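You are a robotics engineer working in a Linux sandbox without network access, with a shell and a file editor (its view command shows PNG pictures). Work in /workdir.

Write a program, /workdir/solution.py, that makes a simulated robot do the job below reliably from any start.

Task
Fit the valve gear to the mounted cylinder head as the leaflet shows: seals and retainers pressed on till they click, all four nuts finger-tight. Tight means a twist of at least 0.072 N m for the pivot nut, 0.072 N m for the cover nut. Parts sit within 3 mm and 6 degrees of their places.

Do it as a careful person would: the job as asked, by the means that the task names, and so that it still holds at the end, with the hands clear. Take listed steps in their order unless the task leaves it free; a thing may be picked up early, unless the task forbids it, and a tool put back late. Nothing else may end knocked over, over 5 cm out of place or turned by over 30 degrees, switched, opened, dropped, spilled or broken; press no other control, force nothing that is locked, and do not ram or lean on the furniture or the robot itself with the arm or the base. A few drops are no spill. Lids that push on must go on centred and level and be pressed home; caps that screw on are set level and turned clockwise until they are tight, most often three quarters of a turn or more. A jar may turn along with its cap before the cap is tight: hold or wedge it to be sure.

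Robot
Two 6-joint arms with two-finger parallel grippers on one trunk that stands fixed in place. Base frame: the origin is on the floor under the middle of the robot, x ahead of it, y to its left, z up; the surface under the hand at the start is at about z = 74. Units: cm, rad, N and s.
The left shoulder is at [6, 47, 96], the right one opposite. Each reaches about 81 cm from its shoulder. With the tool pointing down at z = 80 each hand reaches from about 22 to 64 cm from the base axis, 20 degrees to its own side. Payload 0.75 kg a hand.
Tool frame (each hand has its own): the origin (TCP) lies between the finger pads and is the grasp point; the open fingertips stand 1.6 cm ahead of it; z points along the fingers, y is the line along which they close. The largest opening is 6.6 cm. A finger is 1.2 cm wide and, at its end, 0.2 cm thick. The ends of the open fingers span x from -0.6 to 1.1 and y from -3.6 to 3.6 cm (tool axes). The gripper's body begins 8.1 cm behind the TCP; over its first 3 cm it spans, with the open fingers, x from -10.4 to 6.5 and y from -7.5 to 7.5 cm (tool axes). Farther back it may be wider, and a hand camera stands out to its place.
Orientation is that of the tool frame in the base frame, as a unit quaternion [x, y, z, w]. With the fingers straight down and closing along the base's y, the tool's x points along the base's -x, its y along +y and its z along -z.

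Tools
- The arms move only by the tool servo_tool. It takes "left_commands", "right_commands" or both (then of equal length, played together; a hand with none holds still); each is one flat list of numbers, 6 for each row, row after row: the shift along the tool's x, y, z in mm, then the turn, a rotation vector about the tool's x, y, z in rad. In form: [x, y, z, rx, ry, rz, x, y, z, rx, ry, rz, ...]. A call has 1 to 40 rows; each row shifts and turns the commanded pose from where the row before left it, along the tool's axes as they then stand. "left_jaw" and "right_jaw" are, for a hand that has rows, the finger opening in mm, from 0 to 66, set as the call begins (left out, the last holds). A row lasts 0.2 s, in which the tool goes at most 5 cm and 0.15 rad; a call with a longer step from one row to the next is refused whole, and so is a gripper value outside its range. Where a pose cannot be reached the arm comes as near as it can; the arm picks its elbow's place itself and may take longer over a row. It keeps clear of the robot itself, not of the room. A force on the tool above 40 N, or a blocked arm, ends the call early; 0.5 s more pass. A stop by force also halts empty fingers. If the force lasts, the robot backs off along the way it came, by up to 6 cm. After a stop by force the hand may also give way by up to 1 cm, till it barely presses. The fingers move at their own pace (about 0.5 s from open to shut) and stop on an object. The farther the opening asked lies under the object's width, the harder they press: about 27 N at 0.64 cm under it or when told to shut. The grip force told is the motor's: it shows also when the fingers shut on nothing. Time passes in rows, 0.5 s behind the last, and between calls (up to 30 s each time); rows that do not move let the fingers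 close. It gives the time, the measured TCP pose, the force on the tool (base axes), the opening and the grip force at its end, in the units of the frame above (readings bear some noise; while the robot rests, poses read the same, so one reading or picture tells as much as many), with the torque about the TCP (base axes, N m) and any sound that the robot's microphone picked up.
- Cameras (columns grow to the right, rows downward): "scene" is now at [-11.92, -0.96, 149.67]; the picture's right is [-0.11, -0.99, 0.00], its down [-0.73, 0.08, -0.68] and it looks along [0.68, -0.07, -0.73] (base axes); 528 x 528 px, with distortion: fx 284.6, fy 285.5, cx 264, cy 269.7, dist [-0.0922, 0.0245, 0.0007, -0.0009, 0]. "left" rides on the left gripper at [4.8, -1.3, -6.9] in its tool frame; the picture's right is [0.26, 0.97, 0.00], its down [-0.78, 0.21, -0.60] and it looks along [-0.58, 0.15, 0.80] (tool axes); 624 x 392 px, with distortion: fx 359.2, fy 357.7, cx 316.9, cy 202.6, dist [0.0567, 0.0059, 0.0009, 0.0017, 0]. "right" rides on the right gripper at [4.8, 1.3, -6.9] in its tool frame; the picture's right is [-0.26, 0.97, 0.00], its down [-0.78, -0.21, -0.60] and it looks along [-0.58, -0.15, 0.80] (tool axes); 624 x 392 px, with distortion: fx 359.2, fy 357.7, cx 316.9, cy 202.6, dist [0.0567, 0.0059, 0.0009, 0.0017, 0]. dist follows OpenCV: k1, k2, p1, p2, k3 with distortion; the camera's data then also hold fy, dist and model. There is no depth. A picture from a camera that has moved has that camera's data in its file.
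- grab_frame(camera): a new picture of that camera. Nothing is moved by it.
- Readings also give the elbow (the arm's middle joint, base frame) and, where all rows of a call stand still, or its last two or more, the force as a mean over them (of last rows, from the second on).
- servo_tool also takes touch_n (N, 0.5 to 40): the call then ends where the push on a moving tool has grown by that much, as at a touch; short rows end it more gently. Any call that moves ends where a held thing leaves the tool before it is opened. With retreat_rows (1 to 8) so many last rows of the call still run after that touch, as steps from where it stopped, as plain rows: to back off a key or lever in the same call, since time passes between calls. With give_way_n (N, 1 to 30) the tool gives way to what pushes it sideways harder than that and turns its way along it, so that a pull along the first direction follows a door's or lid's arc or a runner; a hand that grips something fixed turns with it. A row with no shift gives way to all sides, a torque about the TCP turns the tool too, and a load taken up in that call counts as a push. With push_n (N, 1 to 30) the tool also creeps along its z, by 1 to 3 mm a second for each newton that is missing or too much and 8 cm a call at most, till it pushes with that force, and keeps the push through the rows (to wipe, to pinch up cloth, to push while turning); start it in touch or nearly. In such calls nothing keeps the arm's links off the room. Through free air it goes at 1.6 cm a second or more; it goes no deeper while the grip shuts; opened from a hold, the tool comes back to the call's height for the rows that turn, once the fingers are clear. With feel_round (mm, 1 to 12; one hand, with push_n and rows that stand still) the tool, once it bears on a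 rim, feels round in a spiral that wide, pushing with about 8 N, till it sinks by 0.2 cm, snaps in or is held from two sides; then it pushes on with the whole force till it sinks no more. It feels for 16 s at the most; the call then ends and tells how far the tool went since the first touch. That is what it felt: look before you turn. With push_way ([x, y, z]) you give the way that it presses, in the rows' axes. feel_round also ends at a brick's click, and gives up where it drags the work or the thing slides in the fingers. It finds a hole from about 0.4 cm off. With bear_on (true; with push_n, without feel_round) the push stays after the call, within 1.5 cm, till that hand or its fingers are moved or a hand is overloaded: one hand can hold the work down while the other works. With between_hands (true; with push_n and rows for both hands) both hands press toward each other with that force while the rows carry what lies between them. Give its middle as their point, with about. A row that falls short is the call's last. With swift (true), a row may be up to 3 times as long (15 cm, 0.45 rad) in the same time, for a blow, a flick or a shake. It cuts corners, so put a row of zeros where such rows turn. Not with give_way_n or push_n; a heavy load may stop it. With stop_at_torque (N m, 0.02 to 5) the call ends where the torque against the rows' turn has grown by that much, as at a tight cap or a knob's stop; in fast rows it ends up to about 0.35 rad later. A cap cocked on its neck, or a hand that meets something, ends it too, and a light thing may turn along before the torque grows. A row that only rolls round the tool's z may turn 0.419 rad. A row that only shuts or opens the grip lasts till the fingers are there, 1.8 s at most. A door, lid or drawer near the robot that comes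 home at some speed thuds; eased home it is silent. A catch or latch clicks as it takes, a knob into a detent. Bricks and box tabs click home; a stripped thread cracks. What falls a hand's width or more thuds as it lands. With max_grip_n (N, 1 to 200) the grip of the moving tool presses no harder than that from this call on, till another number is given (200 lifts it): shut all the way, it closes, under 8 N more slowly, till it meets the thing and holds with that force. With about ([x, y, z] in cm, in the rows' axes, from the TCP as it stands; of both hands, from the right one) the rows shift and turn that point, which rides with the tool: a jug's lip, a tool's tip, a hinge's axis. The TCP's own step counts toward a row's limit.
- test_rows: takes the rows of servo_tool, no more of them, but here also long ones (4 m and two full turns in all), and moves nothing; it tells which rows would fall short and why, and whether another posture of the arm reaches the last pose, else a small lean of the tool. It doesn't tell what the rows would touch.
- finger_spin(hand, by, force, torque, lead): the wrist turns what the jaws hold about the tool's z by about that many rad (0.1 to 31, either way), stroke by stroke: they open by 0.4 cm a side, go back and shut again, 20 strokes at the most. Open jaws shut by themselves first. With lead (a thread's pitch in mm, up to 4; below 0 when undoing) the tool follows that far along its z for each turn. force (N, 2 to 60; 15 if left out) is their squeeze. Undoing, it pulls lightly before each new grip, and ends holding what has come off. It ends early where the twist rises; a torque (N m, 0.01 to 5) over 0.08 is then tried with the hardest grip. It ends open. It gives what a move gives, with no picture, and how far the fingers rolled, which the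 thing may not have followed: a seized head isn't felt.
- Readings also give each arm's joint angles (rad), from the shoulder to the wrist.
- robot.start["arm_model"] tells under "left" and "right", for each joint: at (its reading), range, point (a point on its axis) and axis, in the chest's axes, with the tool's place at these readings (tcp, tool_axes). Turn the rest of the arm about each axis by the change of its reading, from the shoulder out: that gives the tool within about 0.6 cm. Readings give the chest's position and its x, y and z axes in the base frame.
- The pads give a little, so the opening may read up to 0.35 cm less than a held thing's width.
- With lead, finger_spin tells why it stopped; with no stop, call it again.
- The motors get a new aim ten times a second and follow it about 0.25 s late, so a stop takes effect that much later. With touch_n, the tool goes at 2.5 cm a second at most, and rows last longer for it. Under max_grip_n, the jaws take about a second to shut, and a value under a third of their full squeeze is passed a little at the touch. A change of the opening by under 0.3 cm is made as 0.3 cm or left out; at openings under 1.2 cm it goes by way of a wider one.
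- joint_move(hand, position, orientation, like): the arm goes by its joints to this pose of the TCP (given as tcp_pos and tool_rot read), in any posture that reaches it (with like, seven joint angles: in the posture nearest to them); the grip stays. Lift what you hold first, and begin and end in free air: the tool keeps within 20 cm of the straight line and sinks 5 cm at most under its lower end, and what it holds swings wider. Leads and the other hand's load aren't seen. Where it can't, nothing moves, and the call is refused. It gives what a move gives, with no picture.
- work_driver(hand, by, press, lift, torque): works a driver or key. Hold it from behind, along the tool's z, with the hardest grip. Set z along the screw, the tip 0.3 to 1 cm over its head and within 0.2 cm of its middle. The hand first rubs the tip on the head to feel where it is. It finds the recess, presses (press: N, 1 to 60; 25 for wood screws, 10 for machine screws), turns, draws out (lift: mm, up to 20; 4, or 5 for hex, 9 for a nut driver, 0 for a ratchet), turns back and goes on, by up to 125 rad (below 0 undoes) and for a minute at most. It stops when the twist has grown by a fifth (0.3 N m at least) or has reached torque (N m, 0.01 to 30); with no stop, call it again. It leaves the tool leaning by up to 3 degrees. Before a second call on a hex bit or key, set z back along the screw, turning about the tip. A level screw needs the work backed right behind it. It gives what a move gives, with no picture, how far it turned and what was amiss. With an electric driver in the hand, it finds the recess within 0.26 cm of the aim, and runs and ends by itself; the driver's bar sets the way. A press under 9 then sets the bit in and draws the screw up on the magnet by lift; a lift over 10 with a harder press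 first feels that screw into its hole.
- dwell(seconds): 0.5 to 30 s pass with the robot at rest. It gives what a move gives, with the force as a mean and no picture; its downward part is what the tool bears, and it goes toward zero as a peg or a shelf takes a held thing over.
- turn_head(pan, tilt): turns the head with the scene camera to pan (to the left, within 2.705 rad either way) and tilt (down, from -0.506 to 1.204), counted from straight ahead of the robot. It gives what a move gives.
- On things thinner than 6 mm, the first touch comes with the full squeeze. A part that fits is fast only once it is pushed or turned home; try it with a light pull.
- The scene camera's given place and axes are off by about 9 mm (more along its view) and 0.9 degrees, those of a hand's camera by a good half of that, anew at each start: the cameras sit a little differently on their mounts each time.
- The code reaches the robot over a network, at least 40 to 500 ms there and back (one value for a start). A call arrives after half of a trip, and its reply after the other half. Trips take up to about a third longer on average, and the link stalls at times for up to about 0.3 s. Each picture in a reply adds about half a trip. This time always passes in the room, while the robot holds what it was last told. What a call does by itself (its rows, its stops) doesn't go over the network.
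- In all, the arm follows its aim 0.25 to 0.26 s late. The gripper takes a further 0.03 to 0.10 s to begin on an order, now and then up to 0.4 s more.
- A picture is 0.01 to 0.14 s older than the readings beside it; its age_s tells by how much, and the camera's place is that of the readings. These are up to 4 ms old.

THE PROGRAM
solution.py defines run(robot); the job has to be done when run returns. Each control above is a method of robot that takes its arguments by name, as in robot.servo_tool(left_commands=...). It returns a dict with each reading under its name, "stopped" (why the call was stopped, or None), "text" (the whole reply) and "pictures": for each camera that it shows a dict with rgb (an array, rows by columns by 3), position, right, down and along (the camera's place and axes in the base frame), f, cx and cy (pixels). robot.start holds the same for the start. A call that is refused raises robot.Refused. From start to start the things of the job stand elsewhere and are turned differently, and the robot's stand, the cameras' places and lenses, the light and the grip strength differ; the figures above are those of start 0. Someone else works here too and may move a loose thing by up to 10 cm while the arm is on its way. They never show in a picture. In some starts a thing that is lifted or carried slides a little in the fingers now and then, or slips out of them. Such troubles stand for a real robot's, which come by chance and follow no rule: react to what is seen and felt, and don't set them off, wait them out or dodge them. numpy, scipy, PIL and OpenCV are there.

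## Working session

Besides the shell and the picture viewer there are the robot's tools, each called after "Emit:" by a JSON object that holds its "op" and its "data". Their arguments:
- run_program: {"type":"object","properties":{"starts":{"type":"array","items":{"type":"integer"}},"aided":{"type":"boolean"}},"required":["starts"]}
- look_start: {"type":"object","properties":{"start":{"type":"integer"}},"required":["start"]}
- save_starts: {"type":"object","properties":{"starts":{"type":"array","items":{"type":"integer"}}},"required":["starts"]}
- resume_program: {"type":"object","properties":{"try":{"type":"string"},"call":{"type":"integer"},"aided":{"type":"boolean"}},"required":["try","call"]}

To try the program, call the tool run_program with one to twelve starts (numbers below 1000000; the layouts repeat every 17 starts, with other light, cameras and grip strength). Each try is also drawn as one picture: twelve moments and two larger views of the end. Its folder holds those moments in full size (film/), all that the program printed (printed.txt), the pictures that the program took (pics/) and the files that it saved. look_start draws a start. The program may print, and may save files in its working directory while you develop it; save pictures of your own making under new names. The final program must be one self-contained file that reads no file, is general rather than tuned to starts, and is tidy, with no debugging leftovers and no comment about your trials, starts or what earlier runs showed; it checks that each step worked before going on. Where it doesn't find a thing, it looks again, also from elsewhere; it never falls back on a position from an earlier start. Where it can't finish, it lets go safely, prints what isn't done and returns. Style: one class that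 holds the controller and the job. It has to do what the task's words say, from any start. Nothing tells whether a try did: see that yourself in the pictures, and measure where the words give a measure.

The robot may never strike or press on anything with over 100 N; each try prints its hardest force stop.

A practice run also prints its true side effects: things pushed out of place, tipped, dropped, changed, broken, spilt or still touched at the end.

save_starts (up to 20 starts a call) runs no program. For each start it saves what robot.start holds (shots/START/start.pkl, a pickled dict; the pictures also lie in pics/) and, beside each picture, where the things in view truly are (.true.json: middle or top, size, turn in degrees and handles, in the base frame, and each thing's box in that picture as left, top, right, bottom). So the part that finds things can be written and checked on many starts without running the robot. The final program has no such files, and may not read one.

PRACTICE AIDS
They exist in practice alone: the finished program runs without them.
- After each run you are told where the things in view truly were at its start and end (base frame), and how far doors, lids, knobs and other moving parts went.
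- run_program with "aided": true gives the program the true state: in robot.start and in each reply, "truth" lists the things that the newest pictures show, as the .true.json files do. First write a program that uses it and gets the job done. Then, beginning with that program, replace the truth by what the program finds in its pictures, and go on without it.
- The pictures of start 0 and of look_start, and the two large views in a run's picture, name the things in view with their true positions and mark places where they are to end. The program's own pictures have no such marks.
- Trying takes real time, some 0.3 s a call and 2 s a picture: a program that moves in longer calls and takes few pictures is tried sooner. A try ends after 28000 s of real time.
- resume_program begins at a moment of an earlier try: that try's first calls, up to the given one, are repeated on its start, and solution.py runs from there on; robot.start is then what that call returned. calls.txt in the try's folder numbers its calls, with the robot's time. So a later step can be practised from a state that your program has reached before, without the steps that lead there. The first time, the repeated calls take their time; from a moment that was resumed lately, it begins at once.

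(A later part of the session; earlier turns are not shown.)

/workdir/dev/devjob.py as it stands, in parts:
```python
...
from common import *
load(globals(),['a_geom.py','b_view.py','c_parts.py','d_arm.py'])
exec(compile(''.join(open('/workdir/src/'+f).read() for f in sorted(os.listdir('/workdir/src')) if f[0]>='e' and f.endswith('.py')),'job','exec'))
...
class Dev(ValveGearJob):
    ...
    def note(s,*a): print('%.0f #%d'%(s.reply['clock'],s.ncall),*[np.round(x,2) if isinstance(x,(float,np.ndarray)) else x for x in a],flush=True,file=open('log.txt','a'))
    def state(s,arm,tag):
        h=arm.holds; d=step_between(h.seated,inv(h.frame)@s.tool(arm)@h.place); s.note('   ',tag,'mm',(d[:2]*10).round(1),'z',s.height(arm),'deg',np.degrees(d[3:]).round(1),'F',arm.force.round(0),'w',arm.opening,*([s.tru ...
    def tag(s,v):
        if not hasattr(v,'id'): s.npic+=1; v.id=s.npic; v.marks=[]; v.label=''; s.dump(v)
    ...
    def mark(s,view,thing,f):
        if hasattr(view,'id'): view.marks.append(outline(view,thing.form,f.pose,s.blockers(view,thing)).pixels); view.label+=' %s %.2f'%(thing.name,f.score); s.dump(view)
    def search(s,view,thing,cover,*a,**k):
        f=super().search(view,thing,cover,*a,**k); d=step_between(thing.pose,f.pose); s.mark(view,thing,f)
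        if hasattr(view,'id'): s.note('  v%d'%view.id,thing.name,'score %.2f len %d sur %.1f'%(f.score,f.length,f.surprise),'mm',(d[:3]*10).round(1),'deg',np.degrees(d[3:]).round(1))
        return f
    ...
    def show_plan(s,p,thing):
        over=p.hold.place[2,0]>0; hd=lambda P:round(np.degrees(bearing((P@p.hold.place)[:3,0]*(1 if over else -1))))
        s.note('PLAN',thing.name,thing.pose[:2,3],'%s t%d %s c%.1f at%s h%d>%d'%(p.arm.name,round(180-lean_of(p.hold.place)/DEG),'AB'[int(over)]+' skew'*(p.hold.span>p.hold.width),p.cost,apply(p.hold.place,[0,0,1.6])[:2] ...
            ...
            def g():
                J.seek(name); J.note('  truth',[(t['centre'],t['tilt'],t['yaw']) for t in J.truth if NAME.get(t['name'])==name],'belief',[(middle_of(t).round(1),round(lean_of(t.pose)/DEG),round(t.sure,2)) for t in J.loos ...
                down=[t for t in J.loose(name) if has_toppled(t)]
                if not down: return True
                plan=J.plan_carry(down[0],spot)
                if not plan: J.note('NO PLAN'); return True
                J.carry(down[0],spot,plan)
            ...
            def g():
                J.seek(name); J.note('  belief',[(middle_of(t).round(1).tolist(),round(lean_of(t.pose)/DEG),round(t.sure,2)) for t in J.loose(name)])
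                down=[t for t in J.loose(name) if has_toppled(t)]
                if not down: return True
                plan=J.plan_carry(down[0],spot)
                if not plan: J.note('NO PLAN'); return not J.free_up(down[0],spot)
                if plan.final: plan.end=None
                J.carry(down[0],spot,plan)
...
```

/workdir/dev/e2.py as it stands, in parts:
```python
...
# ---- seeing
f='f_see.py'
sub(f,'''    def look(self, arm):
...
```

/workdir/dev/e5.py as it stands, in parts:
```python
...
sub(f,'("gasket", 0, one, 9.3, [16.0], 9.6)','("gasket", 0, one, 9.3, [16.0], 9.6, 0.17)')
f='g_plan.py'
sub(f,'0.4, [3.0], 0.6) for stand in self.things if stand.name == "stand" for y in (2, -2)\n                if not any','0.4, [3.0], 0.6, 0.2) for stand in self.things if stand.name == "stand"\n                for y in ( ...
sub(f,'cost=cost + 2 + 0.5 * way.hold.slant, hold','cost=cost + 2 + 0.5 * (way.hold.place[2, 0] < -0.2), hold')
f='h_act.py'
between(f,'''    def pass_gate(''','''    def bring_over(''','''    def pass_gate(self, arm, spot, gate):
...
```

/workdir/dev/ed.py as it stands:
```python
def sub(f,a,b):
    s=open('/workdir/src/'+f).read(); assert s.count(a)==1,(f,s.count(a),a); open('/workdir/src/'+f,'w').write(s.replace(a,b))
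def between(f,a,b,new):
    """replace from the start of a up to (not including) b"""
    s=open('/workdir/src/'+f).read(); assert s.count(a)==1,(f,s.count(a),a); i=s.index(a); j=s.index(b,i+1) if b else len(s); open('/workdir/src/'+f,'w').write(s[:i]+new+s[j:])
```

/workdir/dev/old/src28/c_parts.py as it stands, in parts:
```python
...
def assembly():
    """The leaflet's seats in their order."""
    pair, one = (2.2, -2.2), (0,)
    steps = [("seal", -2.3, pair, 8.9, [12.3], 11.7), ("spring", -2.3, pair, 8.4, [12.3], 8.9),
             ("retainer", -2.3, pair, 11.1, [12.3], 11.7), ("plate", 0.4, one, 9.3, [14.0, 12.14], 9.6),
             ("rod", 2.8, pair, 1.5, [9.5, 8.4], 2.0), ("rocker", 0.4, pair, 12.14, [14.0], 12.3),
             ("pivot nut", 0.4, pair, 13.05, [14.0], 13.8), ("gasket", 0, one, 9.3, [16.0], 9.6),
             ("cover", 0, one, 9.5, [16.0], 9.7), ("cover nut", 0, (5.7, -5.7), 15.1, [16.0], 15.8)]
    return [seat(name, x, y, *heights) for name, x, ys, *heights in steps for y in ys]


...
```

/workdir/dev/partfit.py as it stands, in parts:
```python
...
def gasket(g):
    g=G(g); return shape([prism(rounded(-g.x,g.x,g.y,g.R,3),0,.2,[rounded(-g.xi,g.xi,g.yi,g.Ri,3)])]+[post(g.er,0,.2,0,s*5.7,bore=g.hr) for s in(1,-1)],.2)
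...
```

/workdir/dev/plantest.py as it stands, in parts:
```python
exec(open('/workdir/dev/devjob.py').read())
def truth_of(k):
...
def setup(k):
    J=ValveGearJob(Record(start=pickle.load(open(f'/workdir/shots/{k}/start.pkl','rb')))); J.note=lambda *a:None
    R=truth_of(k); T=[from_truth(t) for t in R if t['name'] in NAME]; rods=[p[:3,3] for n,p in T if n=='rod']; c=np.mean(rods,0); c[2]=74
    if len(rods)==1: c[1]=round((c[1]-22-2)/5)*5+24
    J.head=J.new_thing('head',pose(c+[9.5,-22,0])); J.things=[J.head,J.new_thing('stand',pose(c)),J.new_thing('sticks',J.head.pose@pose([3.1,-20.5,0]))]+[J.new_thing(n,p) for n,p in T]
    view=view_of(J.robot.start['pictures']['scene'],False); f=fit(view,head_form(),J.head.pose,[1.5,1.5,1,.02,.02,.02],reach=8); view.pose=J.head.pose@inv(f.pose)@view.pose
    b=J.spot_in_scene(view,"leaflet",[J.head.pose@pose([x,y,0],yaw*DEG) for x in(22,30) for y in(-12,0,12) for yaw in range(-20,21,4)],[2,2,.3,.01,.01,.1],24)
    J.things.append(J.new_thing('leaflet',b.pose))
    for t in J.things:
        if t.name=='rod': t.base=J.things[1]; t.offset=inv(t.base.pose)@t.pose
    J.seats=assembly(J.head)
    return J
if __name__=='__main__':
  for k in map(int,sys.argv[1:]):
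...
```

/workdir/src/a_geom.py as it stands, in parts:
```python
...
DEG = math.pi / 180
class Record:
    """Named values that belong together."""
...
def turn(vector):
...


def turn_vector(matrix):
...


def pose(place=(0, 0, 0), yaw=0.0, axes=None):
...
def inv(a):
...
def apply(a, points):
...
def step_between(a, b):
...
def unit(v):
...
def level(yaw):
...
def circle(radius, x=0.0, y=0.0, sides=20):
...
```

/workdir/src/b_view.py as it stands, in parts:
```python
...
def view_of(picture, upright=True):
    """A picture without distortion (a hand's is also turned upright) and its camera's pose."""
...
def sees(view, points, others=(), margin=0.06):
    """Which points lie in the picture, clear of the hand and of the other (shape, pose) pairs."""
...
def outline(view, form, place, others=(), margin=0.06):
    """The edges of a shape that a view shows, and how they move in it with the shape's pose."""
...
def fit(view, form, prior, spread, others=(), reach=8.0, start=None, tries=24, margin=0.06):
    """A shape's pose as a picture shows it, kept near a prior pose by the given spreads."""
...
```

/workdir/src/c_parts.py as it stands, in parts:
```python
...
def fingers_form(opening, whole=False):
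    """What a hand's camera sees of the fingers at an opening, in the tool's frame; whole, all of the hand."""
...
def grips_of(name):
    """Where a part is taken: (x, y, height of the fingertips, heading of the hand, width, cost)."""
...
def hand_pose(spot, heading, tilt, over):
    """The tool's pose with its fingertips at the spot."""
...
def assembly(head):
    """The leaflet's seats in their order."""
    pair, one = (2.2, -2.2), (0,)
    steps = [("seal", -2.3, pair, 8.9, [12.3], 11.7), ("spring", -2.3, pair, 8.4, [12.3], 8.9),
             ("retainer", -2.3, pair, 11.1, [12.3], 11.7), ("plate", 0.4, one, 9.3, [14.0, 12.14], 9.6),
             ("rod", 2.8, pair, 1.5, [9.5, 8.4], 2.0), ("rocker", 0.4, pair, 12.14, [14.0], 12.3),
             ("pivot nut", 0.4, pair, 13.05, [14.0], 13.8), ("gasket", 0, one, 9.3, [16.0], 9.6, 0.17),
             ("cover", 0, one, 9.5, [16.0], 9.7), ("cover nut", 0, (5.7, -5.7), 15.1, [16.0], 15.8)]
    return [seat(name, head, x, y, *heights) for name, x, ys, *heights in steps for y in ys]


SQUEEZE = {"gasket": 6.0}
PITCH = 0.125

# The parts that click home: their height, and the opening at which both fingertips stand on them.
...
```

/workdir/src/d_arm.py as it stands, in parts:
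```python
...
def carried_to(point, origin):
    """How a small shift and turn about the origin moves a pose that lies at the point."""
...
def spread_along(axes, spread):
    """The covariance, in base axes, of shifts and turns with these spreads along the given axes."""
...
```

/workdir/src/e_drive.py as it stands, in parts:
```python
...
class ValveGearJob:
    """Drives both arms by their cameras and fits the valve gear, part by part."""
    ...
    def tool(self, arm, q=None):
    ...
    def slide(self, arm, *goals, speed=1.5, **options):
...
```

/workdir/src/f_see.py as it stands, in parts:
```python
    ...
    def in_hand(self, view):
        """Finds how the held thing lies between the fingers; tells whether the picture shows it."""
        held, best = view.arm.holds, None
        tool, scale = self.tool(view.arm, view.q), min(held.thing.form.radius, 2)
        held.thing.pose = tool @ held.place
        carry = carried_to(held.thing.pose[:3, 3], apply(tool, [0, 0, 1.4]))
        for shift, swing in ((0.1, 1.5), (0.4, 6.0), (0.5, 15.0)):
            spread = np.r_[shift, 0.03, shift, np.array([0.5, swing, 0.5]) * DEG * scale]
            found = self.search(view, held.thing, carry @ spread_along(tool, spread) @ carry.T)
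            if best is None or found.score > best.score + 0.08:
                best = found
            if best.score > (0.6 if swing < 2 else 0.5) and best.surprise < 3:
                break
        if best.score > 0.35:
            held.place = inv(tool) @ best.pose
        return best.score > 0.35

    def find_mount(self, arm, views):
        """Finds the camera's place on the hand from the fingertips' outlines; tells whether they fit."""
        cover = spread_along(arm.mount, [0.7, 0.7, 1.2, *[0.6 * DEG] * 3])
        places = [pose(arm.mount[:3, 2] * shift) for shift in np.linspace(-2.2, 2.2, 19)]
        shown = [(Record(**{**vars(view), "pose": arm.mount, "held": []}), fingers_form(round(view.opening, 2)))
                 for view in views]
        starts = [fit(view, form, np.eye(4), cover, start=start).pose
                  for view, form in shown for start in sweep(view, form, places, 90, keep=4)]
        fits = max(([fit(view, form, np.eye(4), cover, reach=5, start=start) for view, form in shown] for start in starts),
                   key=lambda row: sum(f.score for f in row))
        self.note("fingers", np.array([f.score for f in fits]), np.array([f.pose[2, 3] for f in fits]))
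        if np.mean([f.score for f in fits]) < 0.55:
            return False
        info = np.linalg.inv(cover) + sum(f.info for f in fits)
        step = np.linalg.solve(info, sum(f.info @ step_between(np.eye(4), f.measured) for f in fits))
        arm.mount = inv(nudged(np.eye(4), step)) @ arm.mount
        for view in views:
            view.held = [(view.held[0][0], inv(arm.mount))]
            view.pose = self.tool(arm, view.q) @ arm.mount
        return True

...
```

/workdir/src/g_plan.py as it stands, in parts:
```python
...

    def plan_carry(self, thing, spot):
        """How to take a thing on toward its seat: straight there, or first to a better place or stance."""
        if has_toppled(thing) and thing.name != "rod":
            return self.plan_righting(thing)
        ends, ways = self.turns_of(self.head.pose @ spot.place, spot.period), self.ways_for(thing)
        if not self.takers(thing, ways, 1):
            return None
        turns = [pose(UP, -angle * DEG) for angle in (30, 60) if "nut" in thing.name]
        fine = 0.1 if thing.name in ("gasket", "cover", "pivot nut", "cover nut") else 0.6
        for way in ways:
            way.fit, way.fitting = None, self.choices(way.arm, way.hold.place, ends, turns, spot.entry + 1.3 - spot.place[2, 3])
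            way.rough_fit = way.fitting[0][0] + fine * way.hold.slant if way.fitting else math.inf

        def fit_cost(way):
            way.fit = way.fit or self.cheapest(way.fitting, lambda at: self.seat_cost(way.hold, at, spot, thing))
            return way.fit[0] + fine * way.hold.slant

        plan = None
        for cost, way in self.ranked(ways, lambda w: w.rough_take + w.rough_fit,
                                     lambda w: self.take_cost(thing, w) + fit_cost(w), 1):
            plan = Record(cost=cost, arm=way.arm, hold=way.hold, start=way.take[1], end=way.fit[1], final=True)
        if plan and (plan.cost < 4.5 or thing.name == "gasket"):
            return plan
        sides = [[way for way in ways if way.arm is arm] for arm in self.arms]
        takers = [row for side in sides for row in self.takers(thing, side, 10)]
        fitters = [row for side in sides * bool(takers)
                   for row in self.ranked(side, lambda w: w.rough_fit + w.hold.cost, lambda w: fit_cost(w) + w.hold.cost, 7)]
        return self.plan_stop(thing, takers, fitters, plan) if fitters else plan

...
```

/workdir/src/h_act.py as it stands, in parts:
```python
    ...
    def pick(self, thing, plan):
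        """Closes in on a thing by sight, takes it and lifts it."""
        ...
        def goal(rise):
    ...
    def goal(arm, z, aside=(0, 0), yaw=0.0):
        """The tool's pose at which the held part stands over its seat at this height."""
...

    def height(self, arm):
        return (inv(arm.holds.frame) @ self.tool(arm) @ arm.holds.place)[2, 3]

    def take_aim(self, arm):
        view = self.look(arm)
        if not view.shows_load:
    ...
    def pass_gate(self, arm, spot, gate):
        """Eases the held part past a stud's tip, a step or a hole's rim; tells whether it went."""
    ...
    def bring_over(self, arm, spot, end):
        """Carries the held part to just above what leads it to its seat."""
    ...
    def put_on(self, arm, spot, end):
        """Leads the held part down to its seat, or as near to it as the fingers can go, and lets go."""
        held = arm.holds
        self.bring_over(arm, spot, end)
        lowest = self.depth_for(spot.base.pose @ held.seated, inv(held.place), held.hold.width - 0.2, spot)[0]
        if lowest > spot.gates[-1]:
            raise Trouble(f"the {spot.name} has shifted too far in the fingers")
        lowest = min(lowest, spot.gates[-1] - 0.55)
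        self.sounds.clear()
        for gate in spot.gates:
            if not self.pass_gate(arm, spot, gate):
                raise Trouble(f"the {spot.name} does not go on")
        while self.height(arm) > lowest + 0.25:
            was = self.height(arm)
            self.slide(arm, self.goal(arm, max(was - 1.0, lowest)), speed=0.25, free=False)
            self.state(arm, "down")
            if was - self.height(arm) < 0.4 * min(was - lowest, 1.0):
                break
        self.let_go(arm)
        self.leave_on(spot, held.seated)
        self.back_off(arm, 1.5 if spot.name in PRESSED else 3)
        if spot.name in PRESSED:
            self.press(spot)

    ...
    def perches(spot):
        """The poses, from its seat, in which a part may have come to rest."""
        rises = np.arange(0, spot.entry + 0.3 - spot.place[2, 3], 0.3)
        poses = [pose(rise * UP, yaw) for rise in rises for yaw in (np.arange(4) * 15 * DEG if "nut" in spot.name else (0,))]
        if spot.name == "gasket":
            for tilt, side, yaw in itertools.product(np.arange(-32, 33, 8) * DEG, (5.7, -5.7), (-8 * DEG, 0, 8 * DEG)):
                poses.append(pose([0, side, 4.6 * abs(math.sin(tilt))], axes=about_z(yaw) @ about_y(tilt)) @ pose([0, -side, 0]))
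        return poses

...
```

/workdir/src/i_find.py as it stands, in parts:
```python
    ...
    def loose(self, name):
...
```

```bash
cd /workdir; cut -c1-210 runs/036_start51/log.txt; cat dev/mont.py
```

```text
1498 #696 CHECKPOINT 13 call 696
1498 #696 PLAN gasket [ 46.71 -26.82] right t0 A c1.3 at[-4.7  0. ] h-92>-90 
1511 #698   v126 gasket score 0.82 len 231 sur 0.7 mm [0.1 0.4 0.7] deg [ 0.4 -0.2 -0.1]
1511 #698   v126 sticks score 0.85 len 127 sur 1.5 mm [ 0.  -0.2  0.6] deg [-0.  -0.8  0.3]
1513 #700   v127 gasket score 0.89 len 124 sur 1.3 mm [ 0.3 -0.3 -0.3] deg [-0.9 -0.2 -0.1]
1513 #700   v127 sticks score 0.86 len 91 sur 3.0 mm [0.4 0.3 1.1] deg [-0.1 -1.1 -0.1]
1518 #704 gripped gasket 0.58 8.4
1523 #707   v128 gasket score 0.93 len 56 sur 1.0 mm [-0.2 -0.1 -0.5] deg [-1.   0.3  0.3]
1523 #707   v128 head score 0.88 len 235 sur 0.7 mm [-0.4  0.2  0.2] deg [-0.   0.1  0. ]
1525 #709   v129 gasket score 0.90 len 56 sur 0.5 mm [-0.1 -0.1 -0.6] deg [ 0.1  0.4 -0. ]
1525 #709   v129 head score 0.86 len 210 sur 0.7 mm [-0.4  0.3  0.1] deg [ 0.   0.1 -0. ]
1528 #711     over 16.00 mm [-0.4  0.2] z 16.3 deg [ 0.2 -0.1 -0. ] F [-5. -8. -2.] w 0.58
1544 #715   v130 gasket score 0.92 len 55 sur 0.9 mm [-0.   0.5 -0.1] deg [ 1.6  0.4 -0.1]
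1544 #715   v130 head score 0.82 len 152 sur 0.4 mm [-0.2  0.1  0.2] deg [-0.1  0.1  0. ]
1544 #715     past mm [-0.5  2.2] z 15.27 deg [ 1.9  0.4 -0.1] F [-1. -1. -4.] w 0.58 TRUE [-0.1  0.2 16.7] yaw 0 tilt 14
1547 #716     down mm [-0.3  0.5] z 14.37 deg [ 0.1 -0.2 -0.2] F [ -6. -11.  -0.] w 0.58
1549 #717     down mm [-0.9 -0.7] z 13.29 deg [-0.1  0.1  0. ] F [2. 2. 3.] w 0.58
1551 #718     down mm [-0.7 -1.4] z 12.15 deg [-0.1  0.2 -0. ] F [1. 2. 2.] w 0.58
1553 #719     down mm [-0.8 -1.5] z 11.0 deg [-0.4  0.  -0. ] F [1. 1. 3.] w 0.54
1554 #720     down mm [-1.1 -2.5] z 9.75 deg [-0.5  0.3  0.1] F [2. 2. 2.] w 0.54
1562 #724   v131 head score 0.70 len 406 sur 0.6 mm [-0.3 -0.  -0. ] deg [-0.1  0.1 -0.2]
1562 #724 INSPECT v131 gasket score 0.54 sure 0.59 len 291 seat 0.59 other 0.52 [-0.09  0.02  9.17] yaw 0 tilt 0 True TRUE [-1.5 -0.3 11.1] yaw 4 tilt 30
1567 #726   v132 head score 0.74 len 439 sur 0.7 mm [-0.1 -0.5  0.2] deg [-0.3  0.2 -0. ]
1567 #726 INSPECT v132 gasket score 0.52 sure 0.57 len 220 seat 0.57 other 0.49 [ 0.02 -0.01  9.2 ] yaw 0 tilt 1 True TRUE [-1.5 -0.3 11.1] yaw 4 tilt 30
1572 #728   v133 head score 0.80 len 359 sur 0.8 mm [ 0.2 -0.3 -0.6] deg [-0.1 -0.  -0.1]
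1572 #728 INSPECT v133 gasket score 0.60 sure 0.65 len 262 seat 0.65 other 0.51 [-0.03 -0.07  9.23] yaw 0 tilt 1 True TRUE [-1.5 -0.3 11.1] yaw 4 tilt 30
1580 #730   v134 head score 0.76 len 591 sur 0.5 mm [-0.2 -0.2  0.4] deg [-0.1  0.1 -0.1]
1580 #730    finds [('sticks', 0.91, 0), ('cover nut', 1.0, 0)]
1580 #730 explored right 105.29 {'gasket': 1}
1584 #732   v135 head score 0.70 len 429 sur 1.2 mm [-0.9  0.2 -0. ] deg [-0.   0.3  0. ]
1584 #732    finds [('cover', 0.7, 0), ('cover nut', 0.97, 0)]
1584 #732 explored right 88.7 {'gasket': 1}
1595 #734   v136 head score 0.75 len 518 sur 0.7 mm [ 0.5 -0.2  0.1] deg [-0.2 -0.1  0. ]
1595 #734    finds [('cover nut', 1.02, 0)]
1595 #734 explored right 76.31 {'gasket': 1}
1599 #736   v137 head score 0.70 len 245 sur 1.0 mm [-0.1  0.   0.9] deg [-0.3  0.2 -0.1]
1599 #736    finds []
1599 #736 explored right 67.4 {'gasket': 1}
1608 #738   v138 head score 0.72 len 147 sur 1.4 mm [-0.7  0.3 -1. ] deg [ 0.1  0.4 -0.1]
1608 #738    finds [('cover', 0.94, 0)]
1608 #738 explored right 64.35 {'gasket': 1}
1620 #741   v139 head score 0.81 len 363 sur 0.8 mm [ 0.5 -0.6  0.7] deg [-0.2 -0.1  0.1]
1620 #741    finds [('sticks', 1.1, 0), ('cover nut', 0.8, 0)]
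1620 #741 explored right 60.73 {'gasket': 1}
1620 #741 DONE gasket TRUE [-1.5 -0.3 11.1] yaw 4 tilt 30
1627 #743 FINISHED
1627 #743 cpu 29.5
import sys,cv2,numpy as np,os
# usage: mont.py out cols scale rot files...
out,cols,sc,rot=sys.argv[1],int(sys.argv[2]),float(sys.argv[3]),int(sys.argv[4])
ims=[]
for f in sys.argv[5:]:
    im=cv2.imread(f)
    if rot: im=im[::-1,::-1].copy()
    im=cv2.resize(im,None,fx=sc,fy=sc,interpolation=cv2.INTER_CUBIC if sc>1 else cv2.INTER_AREA)
    cv2.putText(im,os.path.basename(f)[:-4],(5,15),0,.5,(0,255,255),1); ims.append(im)
H=max(i.shape[0] for i in ims);W=max(i.shape[1] for i in ims)
ims=[cv2.copyMakeBorder(i,0,H-i.shape[0],0,W-i.shape[1],0) for i in ims]
while len(ims)%cols: ims.append(ims[0]*0)
cv2.imwrite(out,np.vstack([np.hstack(ims[i:i+cols]) for i in range(0,len(ims),cols)]))
```

```bash
cd /workdir; R=runs/036_start51; python3 dev/mont.py dev/out.jpg 2 0.8 0 $R/v127.jpg $R/v129.jpg $R/v130.jpg $R/v131.jpg $R/v132.jpg $R/v133.jpg; grep -n "stopped\|force" $R/calls.txt | head; grep "!!" runs/028_start51/log.txt | cut -c1-200 | grep -v "Sound\|heard" | head
```

```text
285 #100   !! servo_tool ['stopped in row 1 (left hand): the force on the tool passed its limit at 40 N (the readings are from after the stop); the commanded pose is now the measured one']
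318 #119   !! servo_tool ['stopped in row 1 (right hand): the force on the tool passed its limit at 42 N (the readings are from after the stop); the commanded pose is now the measured one']
```

View /workdir/dev/out.jpg

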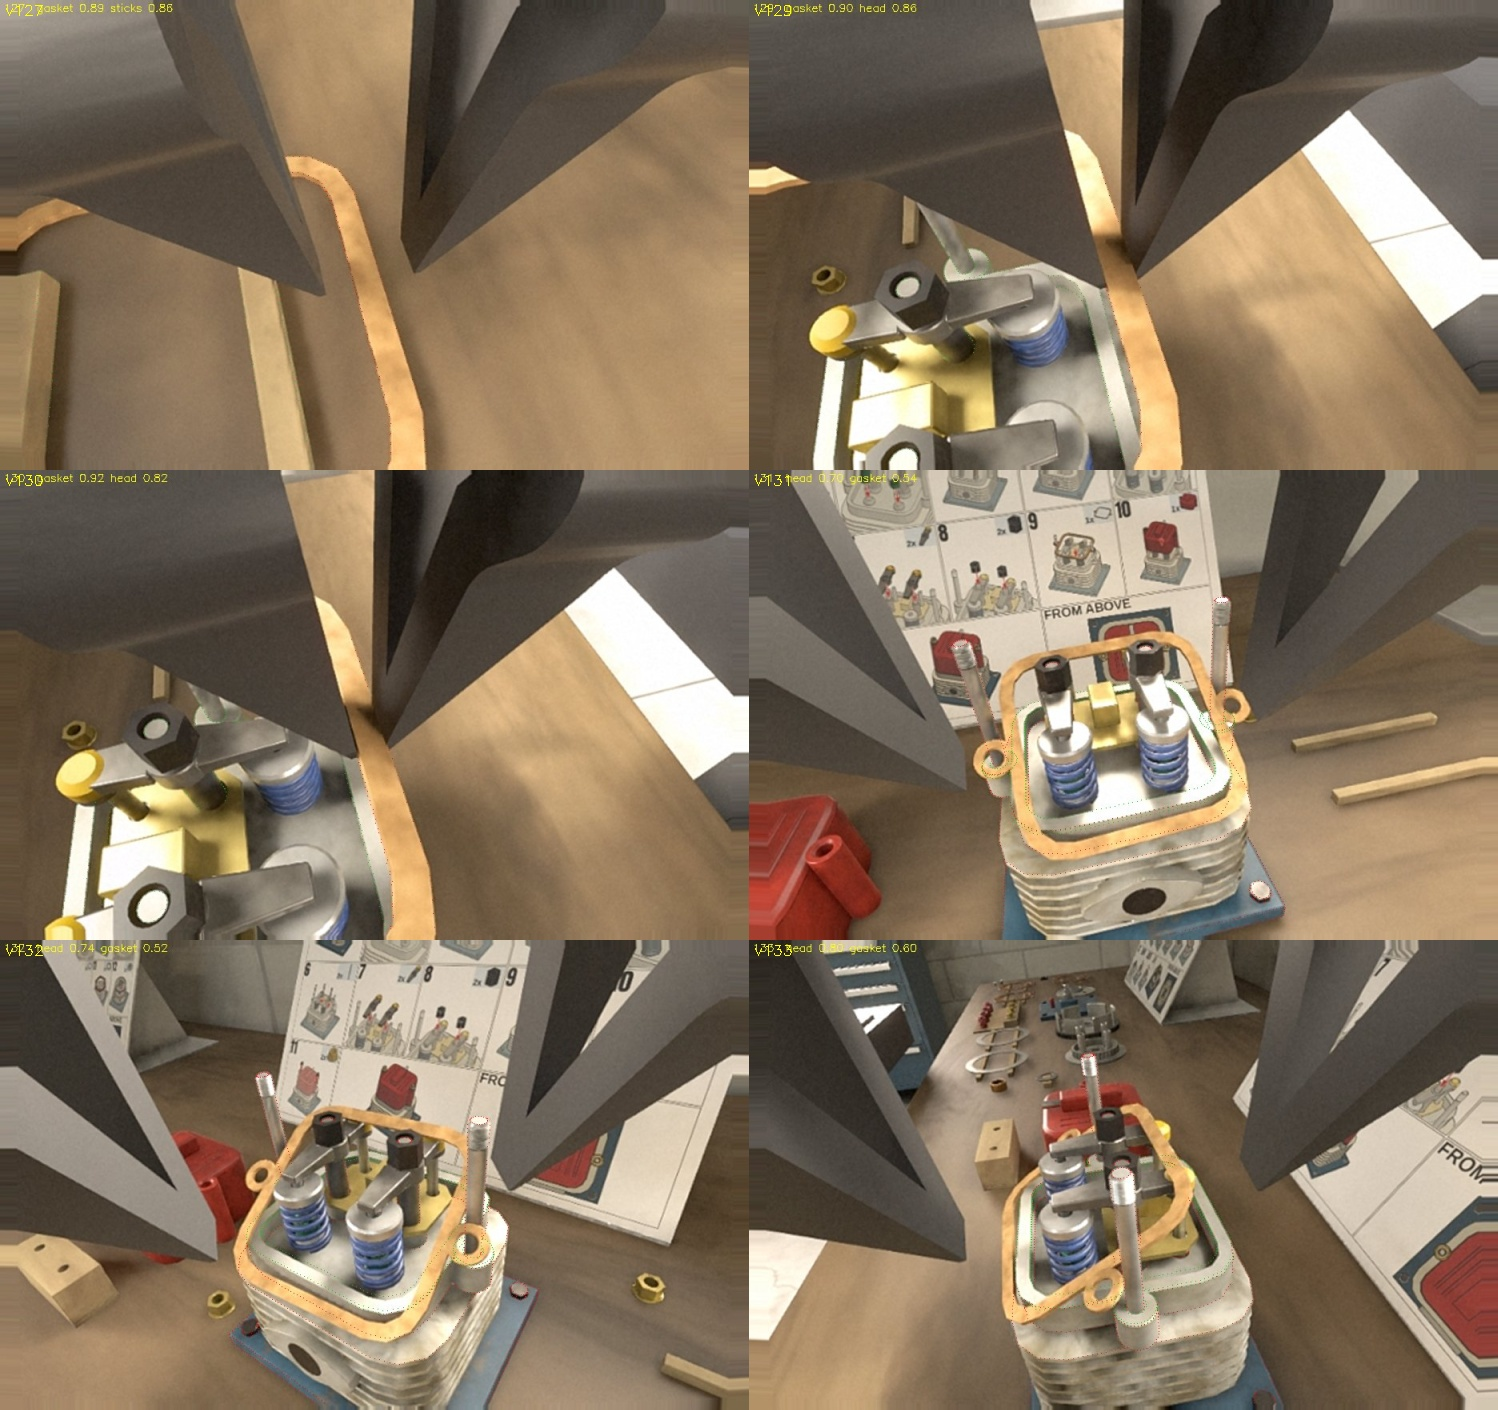

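```bash
cd /workdir; cat > dev/gvis.py <<'E'
exec(open('/workdir/dev/plantest.py').read().split("if __name__")[0])
J=setup(0); form=J.forms['gasket']; arm=J.arms[1]
v0=view_of(J.robot.start['pictures']['right'])
ears=[np.c_[circle(0.455,0,y),np.full(20,.2)] for y in(5.7,-5.7)]
for x,y,z,heading,width,cost in grips_of('gasket')+[(0,-5.5,-.1,w,2.17,0) for w in(0,math.pi)]+[(1.5,-4.76,-.1,w,.67,0) for w in(0,math.pi)]:
    out='%5.1f %5.1f h%4d '%(x,y,np.degrees(heading))
    for over in(0,1):
      for tilt in(0,15,30,45):
        T=hand_pose([x,y,z],heading,tilt*DEG,over); view=Record(**{**vars(v0),'pose':T@arm.mount,'held':[(fingers_form(round(width-.07,1)),inv(arm.mount))]})
        e=outline(view,form,np.eye(4)); info=e.jacobian.T@(e.jacobian*e.weights[:,None])*min(.6,60/e.weights.sum())
        carry=carried_to(np.zeros(3),np.array([x,y,0.])); ax=np.c_[level(heading),level(heading+math.pi/2),UP]
        cover=carry@spread_along(ax,[.3,.03,.2,8*DEG,5*DEG,1*DEG])@carry.T; post_=np.linalg.inv(info+np.linalg.inv(cover))
        sd=max(math.sqrt((carried_to(np.array([0,s,0.]),np.zeros(3))@post_@carried_to(np.array([0,s,0.]),np.zeros(3)).T)[2,2]) for s in(5.7,-5.7))
        out+=' %s%d:%2d/%.1f'%('AB'[over],tilt,sum(sees(view,E).sum() for E in ears),sd*10)
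    print(out)
E
OMP_NUM_THREADS=1 python3 dev/gvis.py; grep -h -A14 "PLAN gasket" runs/02[0-8]*/log.txt | grep "PLAN gasket\|past" | cut -c1-150 | head -40
```

```text
 -2.3  -4.8 h   0  A0:10/1.4 A15: 9/0.8 A30: 7/0.4 A45: 5/0.2 B0:20/0.4 B15:20/0.4 B30:20/0.4 B45:20/0.4
 -2.3  -4.8 h 180  A0:20/0.4 A15:20/0.3 A30:20/0.2 A45:20/0.2 B0:10/1.4 B15:10/3.9 B30: 9/1.7 B45: 7/0.9
  2.3  -4.8 h   0  A0:20/1.1 A15:20/0.7 A30:20/0.5 A45:20/0.3 B0: 1/0.5 B15: 0/0.5 B30: 0/0.6 B45: 0/0.8
  2.3  -4.8 h 180  A0: 1/0.5 A15: 9/0.4 A30:20/0.4 A45:20/0.2 B0:20/1.1 B15:20/3.7 B30:20/3.7 B45:20/3.1
 -4.7  -2.3 h  90  A0:20/0.2 A15:20/0.2 A30:20/0.2 A45:20/0.2 B0: 0/4.2 B15: 0/4.6 B30: 0/4.8 B45: 0/4.5
 -4.7  -2.3 h 270  A0: 0/4.2 A15: 0/1.9 A30: 0/0.9 A45:20/0.3 B0:20/0.2 B15:20/0.3 B30:20/0.9 B45:20/0.6
 -4.7   0.0 h  90  A0: 0/0.5 A15: 0/0.2 A30: 0/0.3 A45: 0/0.2 B0: 0/3.9 B15: 0/4.1 B30: 0/4.0 B45: 0/3.3
 -4.7   0.0 h 270  A0: 0/3.9 A15: 0/3.4 A30: 0/0.8 A45:20/0.3 B0: 0/0.5 B15: 0/0.5 B30: 1/0.4 B45:14/0.4
 -4.7   2.3 h  90  A0: 0/1.0 A15: 0/1.0 A30: 0/0.9 A45: 0/0.2 B0: 0/3.3 B15: 0/2.8 B30: 0/2.3 B45: 3/2.3
 -4.7   2.3 h 270  A0: 0/3.3 A15: 0/1.9 A30:11/0.5 A45:19/0.1 B0: 0/1.0 B15: 0/0.9 B30: 0/0.7 B45: 0/0.5
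  4.5  -3.5 h  75  A0: 2/2.8 A15: 8/1.5 A30:19/0.8 A45:40/0.2 B0: 0/1.3 B15: 0/1.3 B30: 0/1.1 B45: 0/0.4
  4.5  -3.5 h 255  A0: 0/1.3 A15: 0/1.0 A30: 0/0.6 A45: 0/0.3 B0: 2/2.8 B15: 0/3.9 B30: 3/3.7 B45: 9/2.8
  4.1  -4.2 h  45  A0: 0/4.8 A15: 7/3.1 A30:20/0.2 A45:20/0.1 B0: 7/0.7 B15: 7/0.8 B30: 4/0.4 B45: 0/0.6
  4.1  -4.2 h 225  A0: 7/0.7 A15: 4/0.6 A30: 0/0.5 A45: 0/0.4 B0: 0/4.8 B15: 0/5.4 B30: 0/4.9 B45:10/3.5
  3.4  -4.6 h  14  A0:15/3.4 A15:20/1.0 A30:20/0.4 A45:20/0.3 B0: 0/0.4 B15: 0/0.4 B30: 0/0.8 B45: 0/0.5
  3.4  -4.6 h 194  A0: 0/0.4 A15: 6/0.3 A30: 7/0.3 A45:15/0.2 B0:15/3.4 B15:15/4.6 B30:19/3.6 B45:20/2.8
 -3.4  -4.6 h -15  A0: 0/1.4 A15: 0/0.8 A30: 6/0.6 A45:10/0.4 B0:14/0.5 B15:13/0.6 B30:16/0.4 B45:20/0.4
 -3.4  -4.6 h 165  A0:14/0.5 A15:20/0.3 A30:20/0.2 A45:20/0.2 B0: 0/1.4 B15: 0/4.0 B30: 4/2.8 B45: 6/1.2
 -4.1  -4.2 h -45  A0: 0/4.3 A15: 0/2.5 A30: 0/1.0 A45: 0/0.3 B0:17/0.4 B15:15/0.5 B30:20/1.2 B45:20/0.7
 -4.1  -4.2 h 135  A0:17/0.4 A15:20/0.3 A30:20/0.2 A45:40/0.2 B0: 0/4.3 B15: 0/6.6 B30: 0/5.9 B45: 0/4.0
 -4.5  -3.5 h -74  A0: 0/4.1 A15: 0/3.1 A30: 0/1.3 A45:20/0.5 B0:20/0.3 B15:20/0.3 B30:20/0.8 B45:20/0.6
 -4.5  -3.5 h 105  A0:20/0.3 A15:20/0.2 A30:20/0.3 A45:20/0.2 B0: 0/4.1 B15: 0/5.5 B30: 0/5.7 B45: 0/4.7
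  0.0  -5.5 h   0  A0:20/2.7 A15:20/2.1 A30:20/1.2 A45:20/0.3 B0:20/0.2 B15:20/0.2 B30:20/0.3 B45:20/0.4
  0.0  -5.5 h 180  A0:20/0.2 A15:20/0.2 A30:20/0.2 A45:20/0.1 B0:20/2.7 B15:20/3.5 B30:20/3.5 B45:20/2.9
  1.5  -4.8 h   0  A0:20/3.0 A15:20/0.9 A30:19/0.5 A45:11/0.3 B0:14/0.4 B15: 6/0.4 B30: 3/0.3 B45: 0/0.4
  1.5  -4.8 h 180  A0:14/0.4 A15:20/0.4 A30:20/0.3 A45:20/0.2 B0:20/3.0 B15:20/3.7 B30:20/3.8 B45:20/3.2
1794 #964 PLAN gasket [57.75 -9.67] right t40 B c4.8 at[-4.7 -2.3] h91>89 
1820 #982     past mm [-0.6 -0.4] z 15.27 deg [-0.1  0.3  0.3] F [ 0. -0.  2.] w 0.62 TRUE [ 0.1 -0.1 15.8] yaw 0 tilt 3
1410 #651 PLAN gasket [ 54.13 -30.61] right t0 A c1.2 at[-4.7  0. ] h100>-90 
1442 #663 PLAN gasket [ 54.1  -30.61] right t0 B c1.2 at[-4.7  0. ] h-80>90 
1476 #676 PLAN gasket [ 54.13 -30.63] right t0 B c1.2 at[-4.7  0. ] h-80>90 
1508 #687 PLAN gasket [ 54.13 -30.61] right t0 A c1.7 at[-2.3 -4.8] h10>180 
1547 #701 PLAN gasket [ 53.81 -30.81] right t0 A c1.2 at[-4.7  0. ] h93>-90 
1587 #720     past mm [0.3 0.2] z 15.53 deg [-0.3 -0.  -0. ] F [-0. -2.  2.] w 0.59 TRUE [ 0.1  0.  15.7] yaw 180 tilt 1
2136 #964 PLAN gasket [ 58.86 -20.17] right t20 B c3.5 at[-4.7 -2.3] h85>91 
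2174 #984     past mm [0.5 0.3] z 15.42 deg [-1.  -0.6  0.1] F [1. 0. 2.] w 0.61 TRUE [ 0.2  0.  15.6] yaw 0 tilt 1
1841 #1003 PLAN gasket [ 58.07 -28.18] right t10 A c5.1 at[-4.7  2.3] h-90>90 
1857 #1006 PLAN gasket [ 57.95 -27.99] right t10 B c3.0 at[-4.7  0. ] h90>90 
2207 #964 PLAN gasket [ 58.6  -24.46] right t20 B c2.9 at[-4.7 -2.3] h89>91 
1498 #696 PLAN gasket [ 46.71 -26.82] right t0 A c1.3 at[-4.7  0. ] h-92>-90 
1533 #715     past mm [-1.  -0.8] z 15.28 deg [0.5 0.4 0.4] F [-1. -2.  2.] w 0.61 TRUE [ 0.  -0.1 15.9] yaw 0 tilt 5
```

```bash
cd /workdir; python3 - <<'E'
import sys; sys.path.insert(0,'/workdir/dev')
from ed import *
sub('c_parts.py','("gasket", 0, one, 9.3, [16.0], 9.6, 0.17)','("gasket", 0, one, 9.3, [16.0], 9.6)')
sub('c_parts.py','''SQUEEZE = {"gasket": 6.0}
''','''SQUEEZE = {"gasket": 6.0}
EARS = np.array([[0, 5.7, 0], [0, -5.7, 0]])
''')
between('f_see.py','''        carry = carried_to(held.thing.pose[:3, 3], apply(tool, [0, 0, 1.4]))''','''    def find_mount''','''        carry = carried_to(held.thing.pose[:3, 3], apply(tool, [0, 0, 1.4]))
        for shift, swing in ((0.1, 1.5), (0.4, 6.0), (0.5, 15.0)):
            spread = np.r_[shift, 0.03, shift, np.array([0.5, swing, 0.5]) * DEG * scale]
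            found = self.search(view, held.thing, carry @ spread_along(tool, spread) @ carry.T)
            if best is None or found.score > best.score + 0.08:
                best = found
            if best.score > (0.6 if swing < 2 else 0.5) and best.surprise < 3:
                break
        if held.thing.name == "gasket":
            best = self.rolled(view, tool, held.thing, best.pose)
        if best.score > 0.35:
            held.place = inv(tool) @ best.pose
        return best.score > 0.35

    @staticmethod
    def rolled(view, tool, gasket, place):
        """The gasket may also roll about the bar by which it is held: the fit that explains most edges."""
        tip, normal = apply(tool, [0, 0, 1.5]), place[:3, 2]
        bar = unit(np.cross(tool[:3, 1], normal))
        axes, carry = np.c_[bar, np.cross(normal, bar), normal], carried_to(place[:3, 3], tip)
        cover = carry @ spread_along(axes, [0.15, 0.03, 0.1, 6 * DEG, 3 * DEG, 1 * DEG]) @ carry.T
        swings = [turn(axes @ [roll, pitch, 0] * DEG) for roll in range(-12, 13, 3) for pitch in (-3, 0, 3)]
        fits = [fit(view, gasket.form, place, cover, reach=6, start=pose(tip - swing @ tip, axes=swing) @ place, tries=6)
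                for swing in swings]
        return max(fits, key=lambda f: (f.score - 0.5) * f.length - 0.3 * f.surprise ** 2)

''')
sub('h_act.py','''    def height(self, arm):
        return (inv(arm.holds.frame) @ self.tool(arm) @ arm.holds.place)[2, 3]
''','''    def height(self, arm):
        """How high the held part is over its base; of the gasket, the higher ear counts."""
        held = arm.holds
        return apply(inv(held.frame) @ self.tool(arm) @ held.place, EARS * (held.thing.name == "gasket"))[:, 2].max()
''')
sub('h_act.py','''            self.state(arm, "down")
''','''            if spot.name == "gasket":
                self.take_aim(arm)
            self.state(arm, "down")
''')
sub('g_plan.py','''            way.rough_fit = way.fitting[0][0] + fine * way.hold.slant if way.fitting else math.inf
''','''            way.blind = self.blindness(way.arm, way.hold) if thing.name == "gasket" else fine * way.hold.slant
            way.rough_fit = way.fitting[0][0] + way.blind if way.fitting else math.inf
''')
sub('g_plan.py','return way.fit[0] + fine * way.hold.slant','return way.fit[0] + way.blind')
sub('g_plan.py','''0.1 if thing.name in ("gasket", "cover", "pivot nut", "cover nut")''','''0.1 if thing.name in ("cover", "pivot nut", "cover nut")''')
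sub('g_plan.py','''    def plan_carry(self, thing, spot):''','''    def blindness(self, arm, hold):
        """A cost for a hold of the gasket in which the camera sees neither ear, or little beside the held bar."""
        view = Record(**{**vars(arm.view), "pose": hold.place @ arm.mount, "held": [(fingers_form(0.6), inv(arm.mount))]})
        points = self.forms["gasket"].points[::6]
        beside = np.abs(apply(inv(hold.place), points[sees(view, points, margin=0.2)])[:, 1])
        return 2.0 * (not sees(view, EARS, margin=0.2).any()) + 4.0 * (np.sum(beside > 3) < 4)

    def plan_carry(self, thing, spot):''')
s=open('/workdir/dev/devjob.py').read()
s=s.replace("if tag in('past','pulled') else","if tag in('past','pulled') or h.thing.name=='gasket' else")
s=s.replace("    def tag(s,v):","""    def rolled(s,view,tool,g,place):
        f=ValveGearJob.rolled(view,tool,g,place); d=step_between(g.pose,f.pose); s.mark(view,g,f); s.note('    rolled score %.2f len %d'%(f.score,f.length),(d[:3]*10).round(1),np.degrees(d[3:]).round(1)); return f
    def tag(s,v):""")
open('/workdir/dev/devjob.py','w').write(s)
s=open('/workdir/dev/plantest.py').read()
s=s.replace("    J.seats=assembly(J.head)\n","    J.seats=assembly(J.head)\n    for a in J.arms: a.view=view_of(J.robot.start['pictures'][a.name])\n")
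open('/workdir/dev/plantest.py','w').write(s)
E
cat > /tmp/t.py <<'E'
TASK=None
def task_peck(J,n=8):
    spot=J.seats[13]; thing=J.loose('gasket')[0]; plan=J.plan_carry(thing,spot); J.show_plan(plan,thing); J.pick(thing,plan); arm=plan.arm
    J.bring_over(arm,spot,plan.end)
    for k in range(n):
        J.note('PECK',k,J.pass_gate(arm,spot,16.0),'roll',np.degrees(turn_vector(arm.holds.place@arm.holds.hold.place)))
        if k<n-1: J.slide(arm,J.goal(arm,17),speed=.5,free=False); J.take_aim(arm)
    J.put_on(arm,spot,plan.end) if 0 else None
    J.slide(arm,J.goal(arm,17.3),speed=.5,free=False); J.put_on(arm,spot,plan.end)
E
cat /tmp/t.py | sed 1d >> dev/devjob.py; dev/go.sh 028_start51/ck_13.pkl 14; sed -i 's/^def run/TASK=task_peck\ndef run/' solution.py
```

```text
(no output)
```

Emit:
{"op": "resume_program", "data": {"try": "028_start51", "call": 696, "aided": true}}

```text
start 51: the program ran to its end; ended at 1666 s after 106 calls; force stops 0; side effects: none; picture: runs/037_start51/film.png
truly, at the start (base frame, cm): valve spring middle [29.8, 29.0, 75.5], turned 35.0 degrees; push rod middle [35.5, 21.0, 79.8], turned -90.0 degrees; rocker arm middle [25.1, -30.4, 74.5], turned 128.0 degrees; valve spring middle [39.3, -17.7, 75.5], turned -2.0 degrees; push rod middle [35.5, 17.0, 79.8], turned -90.0 degrees; rocker arm middle [32.1, -10.5, 74.5], turned -69.0 degrees; guide plate middle [33.0, -32.7, 74.8], turned 180.0 degrees; cork gasket middle [47.6, -26.9, 74.6], turned -92.0 degrees; rocker cover middle [45.6, 18.9, 77.5], turned 89.0 degrees; stem seal middle [36.9, 26.8, 74.4], turned 13.0 degrees; spring retainer middle [30.5, 2.7, 74.4], turned -173.0 degrees; spring retainer middle [24.7, -36.7, 74.4], turned -62.0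 degrees; pivot nut middle [51.6, 8.1, 74.6], turned 44.0 degrees; pivot nut middle [30.3, 20.6, 74.6], turned -176.0 degrees; cover nut middle [55.9, -16.1, 74.5], turned -88.0 degrees; cover nut middle [40.4, 7.4, 74.5], turned 50.0 degrees
truly, at the end (base frame, cm): valve spring middle [42.8, -0.8, 83.9], turned -141.0 degrees; push rod middle [47.9, -0.8, 81.0], turned 12.0 degrees; rocker arm middle [45.5, -5.1, 86.7], turned -90.0 degrees; valve spring middle [42.8, -5.2, 83.9], turned 165.0 degrees; push rod middle [47.9, -5.2, 81.0], turned -51.0 degrees; rocker arm middle [45.5, -0.7, 86.7], turned -90.0 degrees; guide plate middle [46.6, -3.0, 84.2], turned -91.0 degrees; cork gasket middle [45.4, 1.7, 83.2], turned -77.0 degrees; rocker cover middle [45.6, 18.9, 77.5], turned 89.0 degrees; spring retainer middle [42.8, -0.8, 85.6], turned -37.0 degrees; spring retainer middle [42.8, -5.2, 85.6], turned 137.0 degrees; pivot nut middle [45.5, -5.2, 87.7], turned -107.0 degrees; pivot nut middle [45.5, -0.8, 87.6], turned 93.0 degrees; cover nut middle [40.4, 7.4, 74.5], turned 50.0 degrees; valve gear leaflet middle [71.3, 3.8, 87.3], turned -93.0 degrees; steel plate middle [32.5, 50.0, 74.9], turned -90.0 degrees
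```

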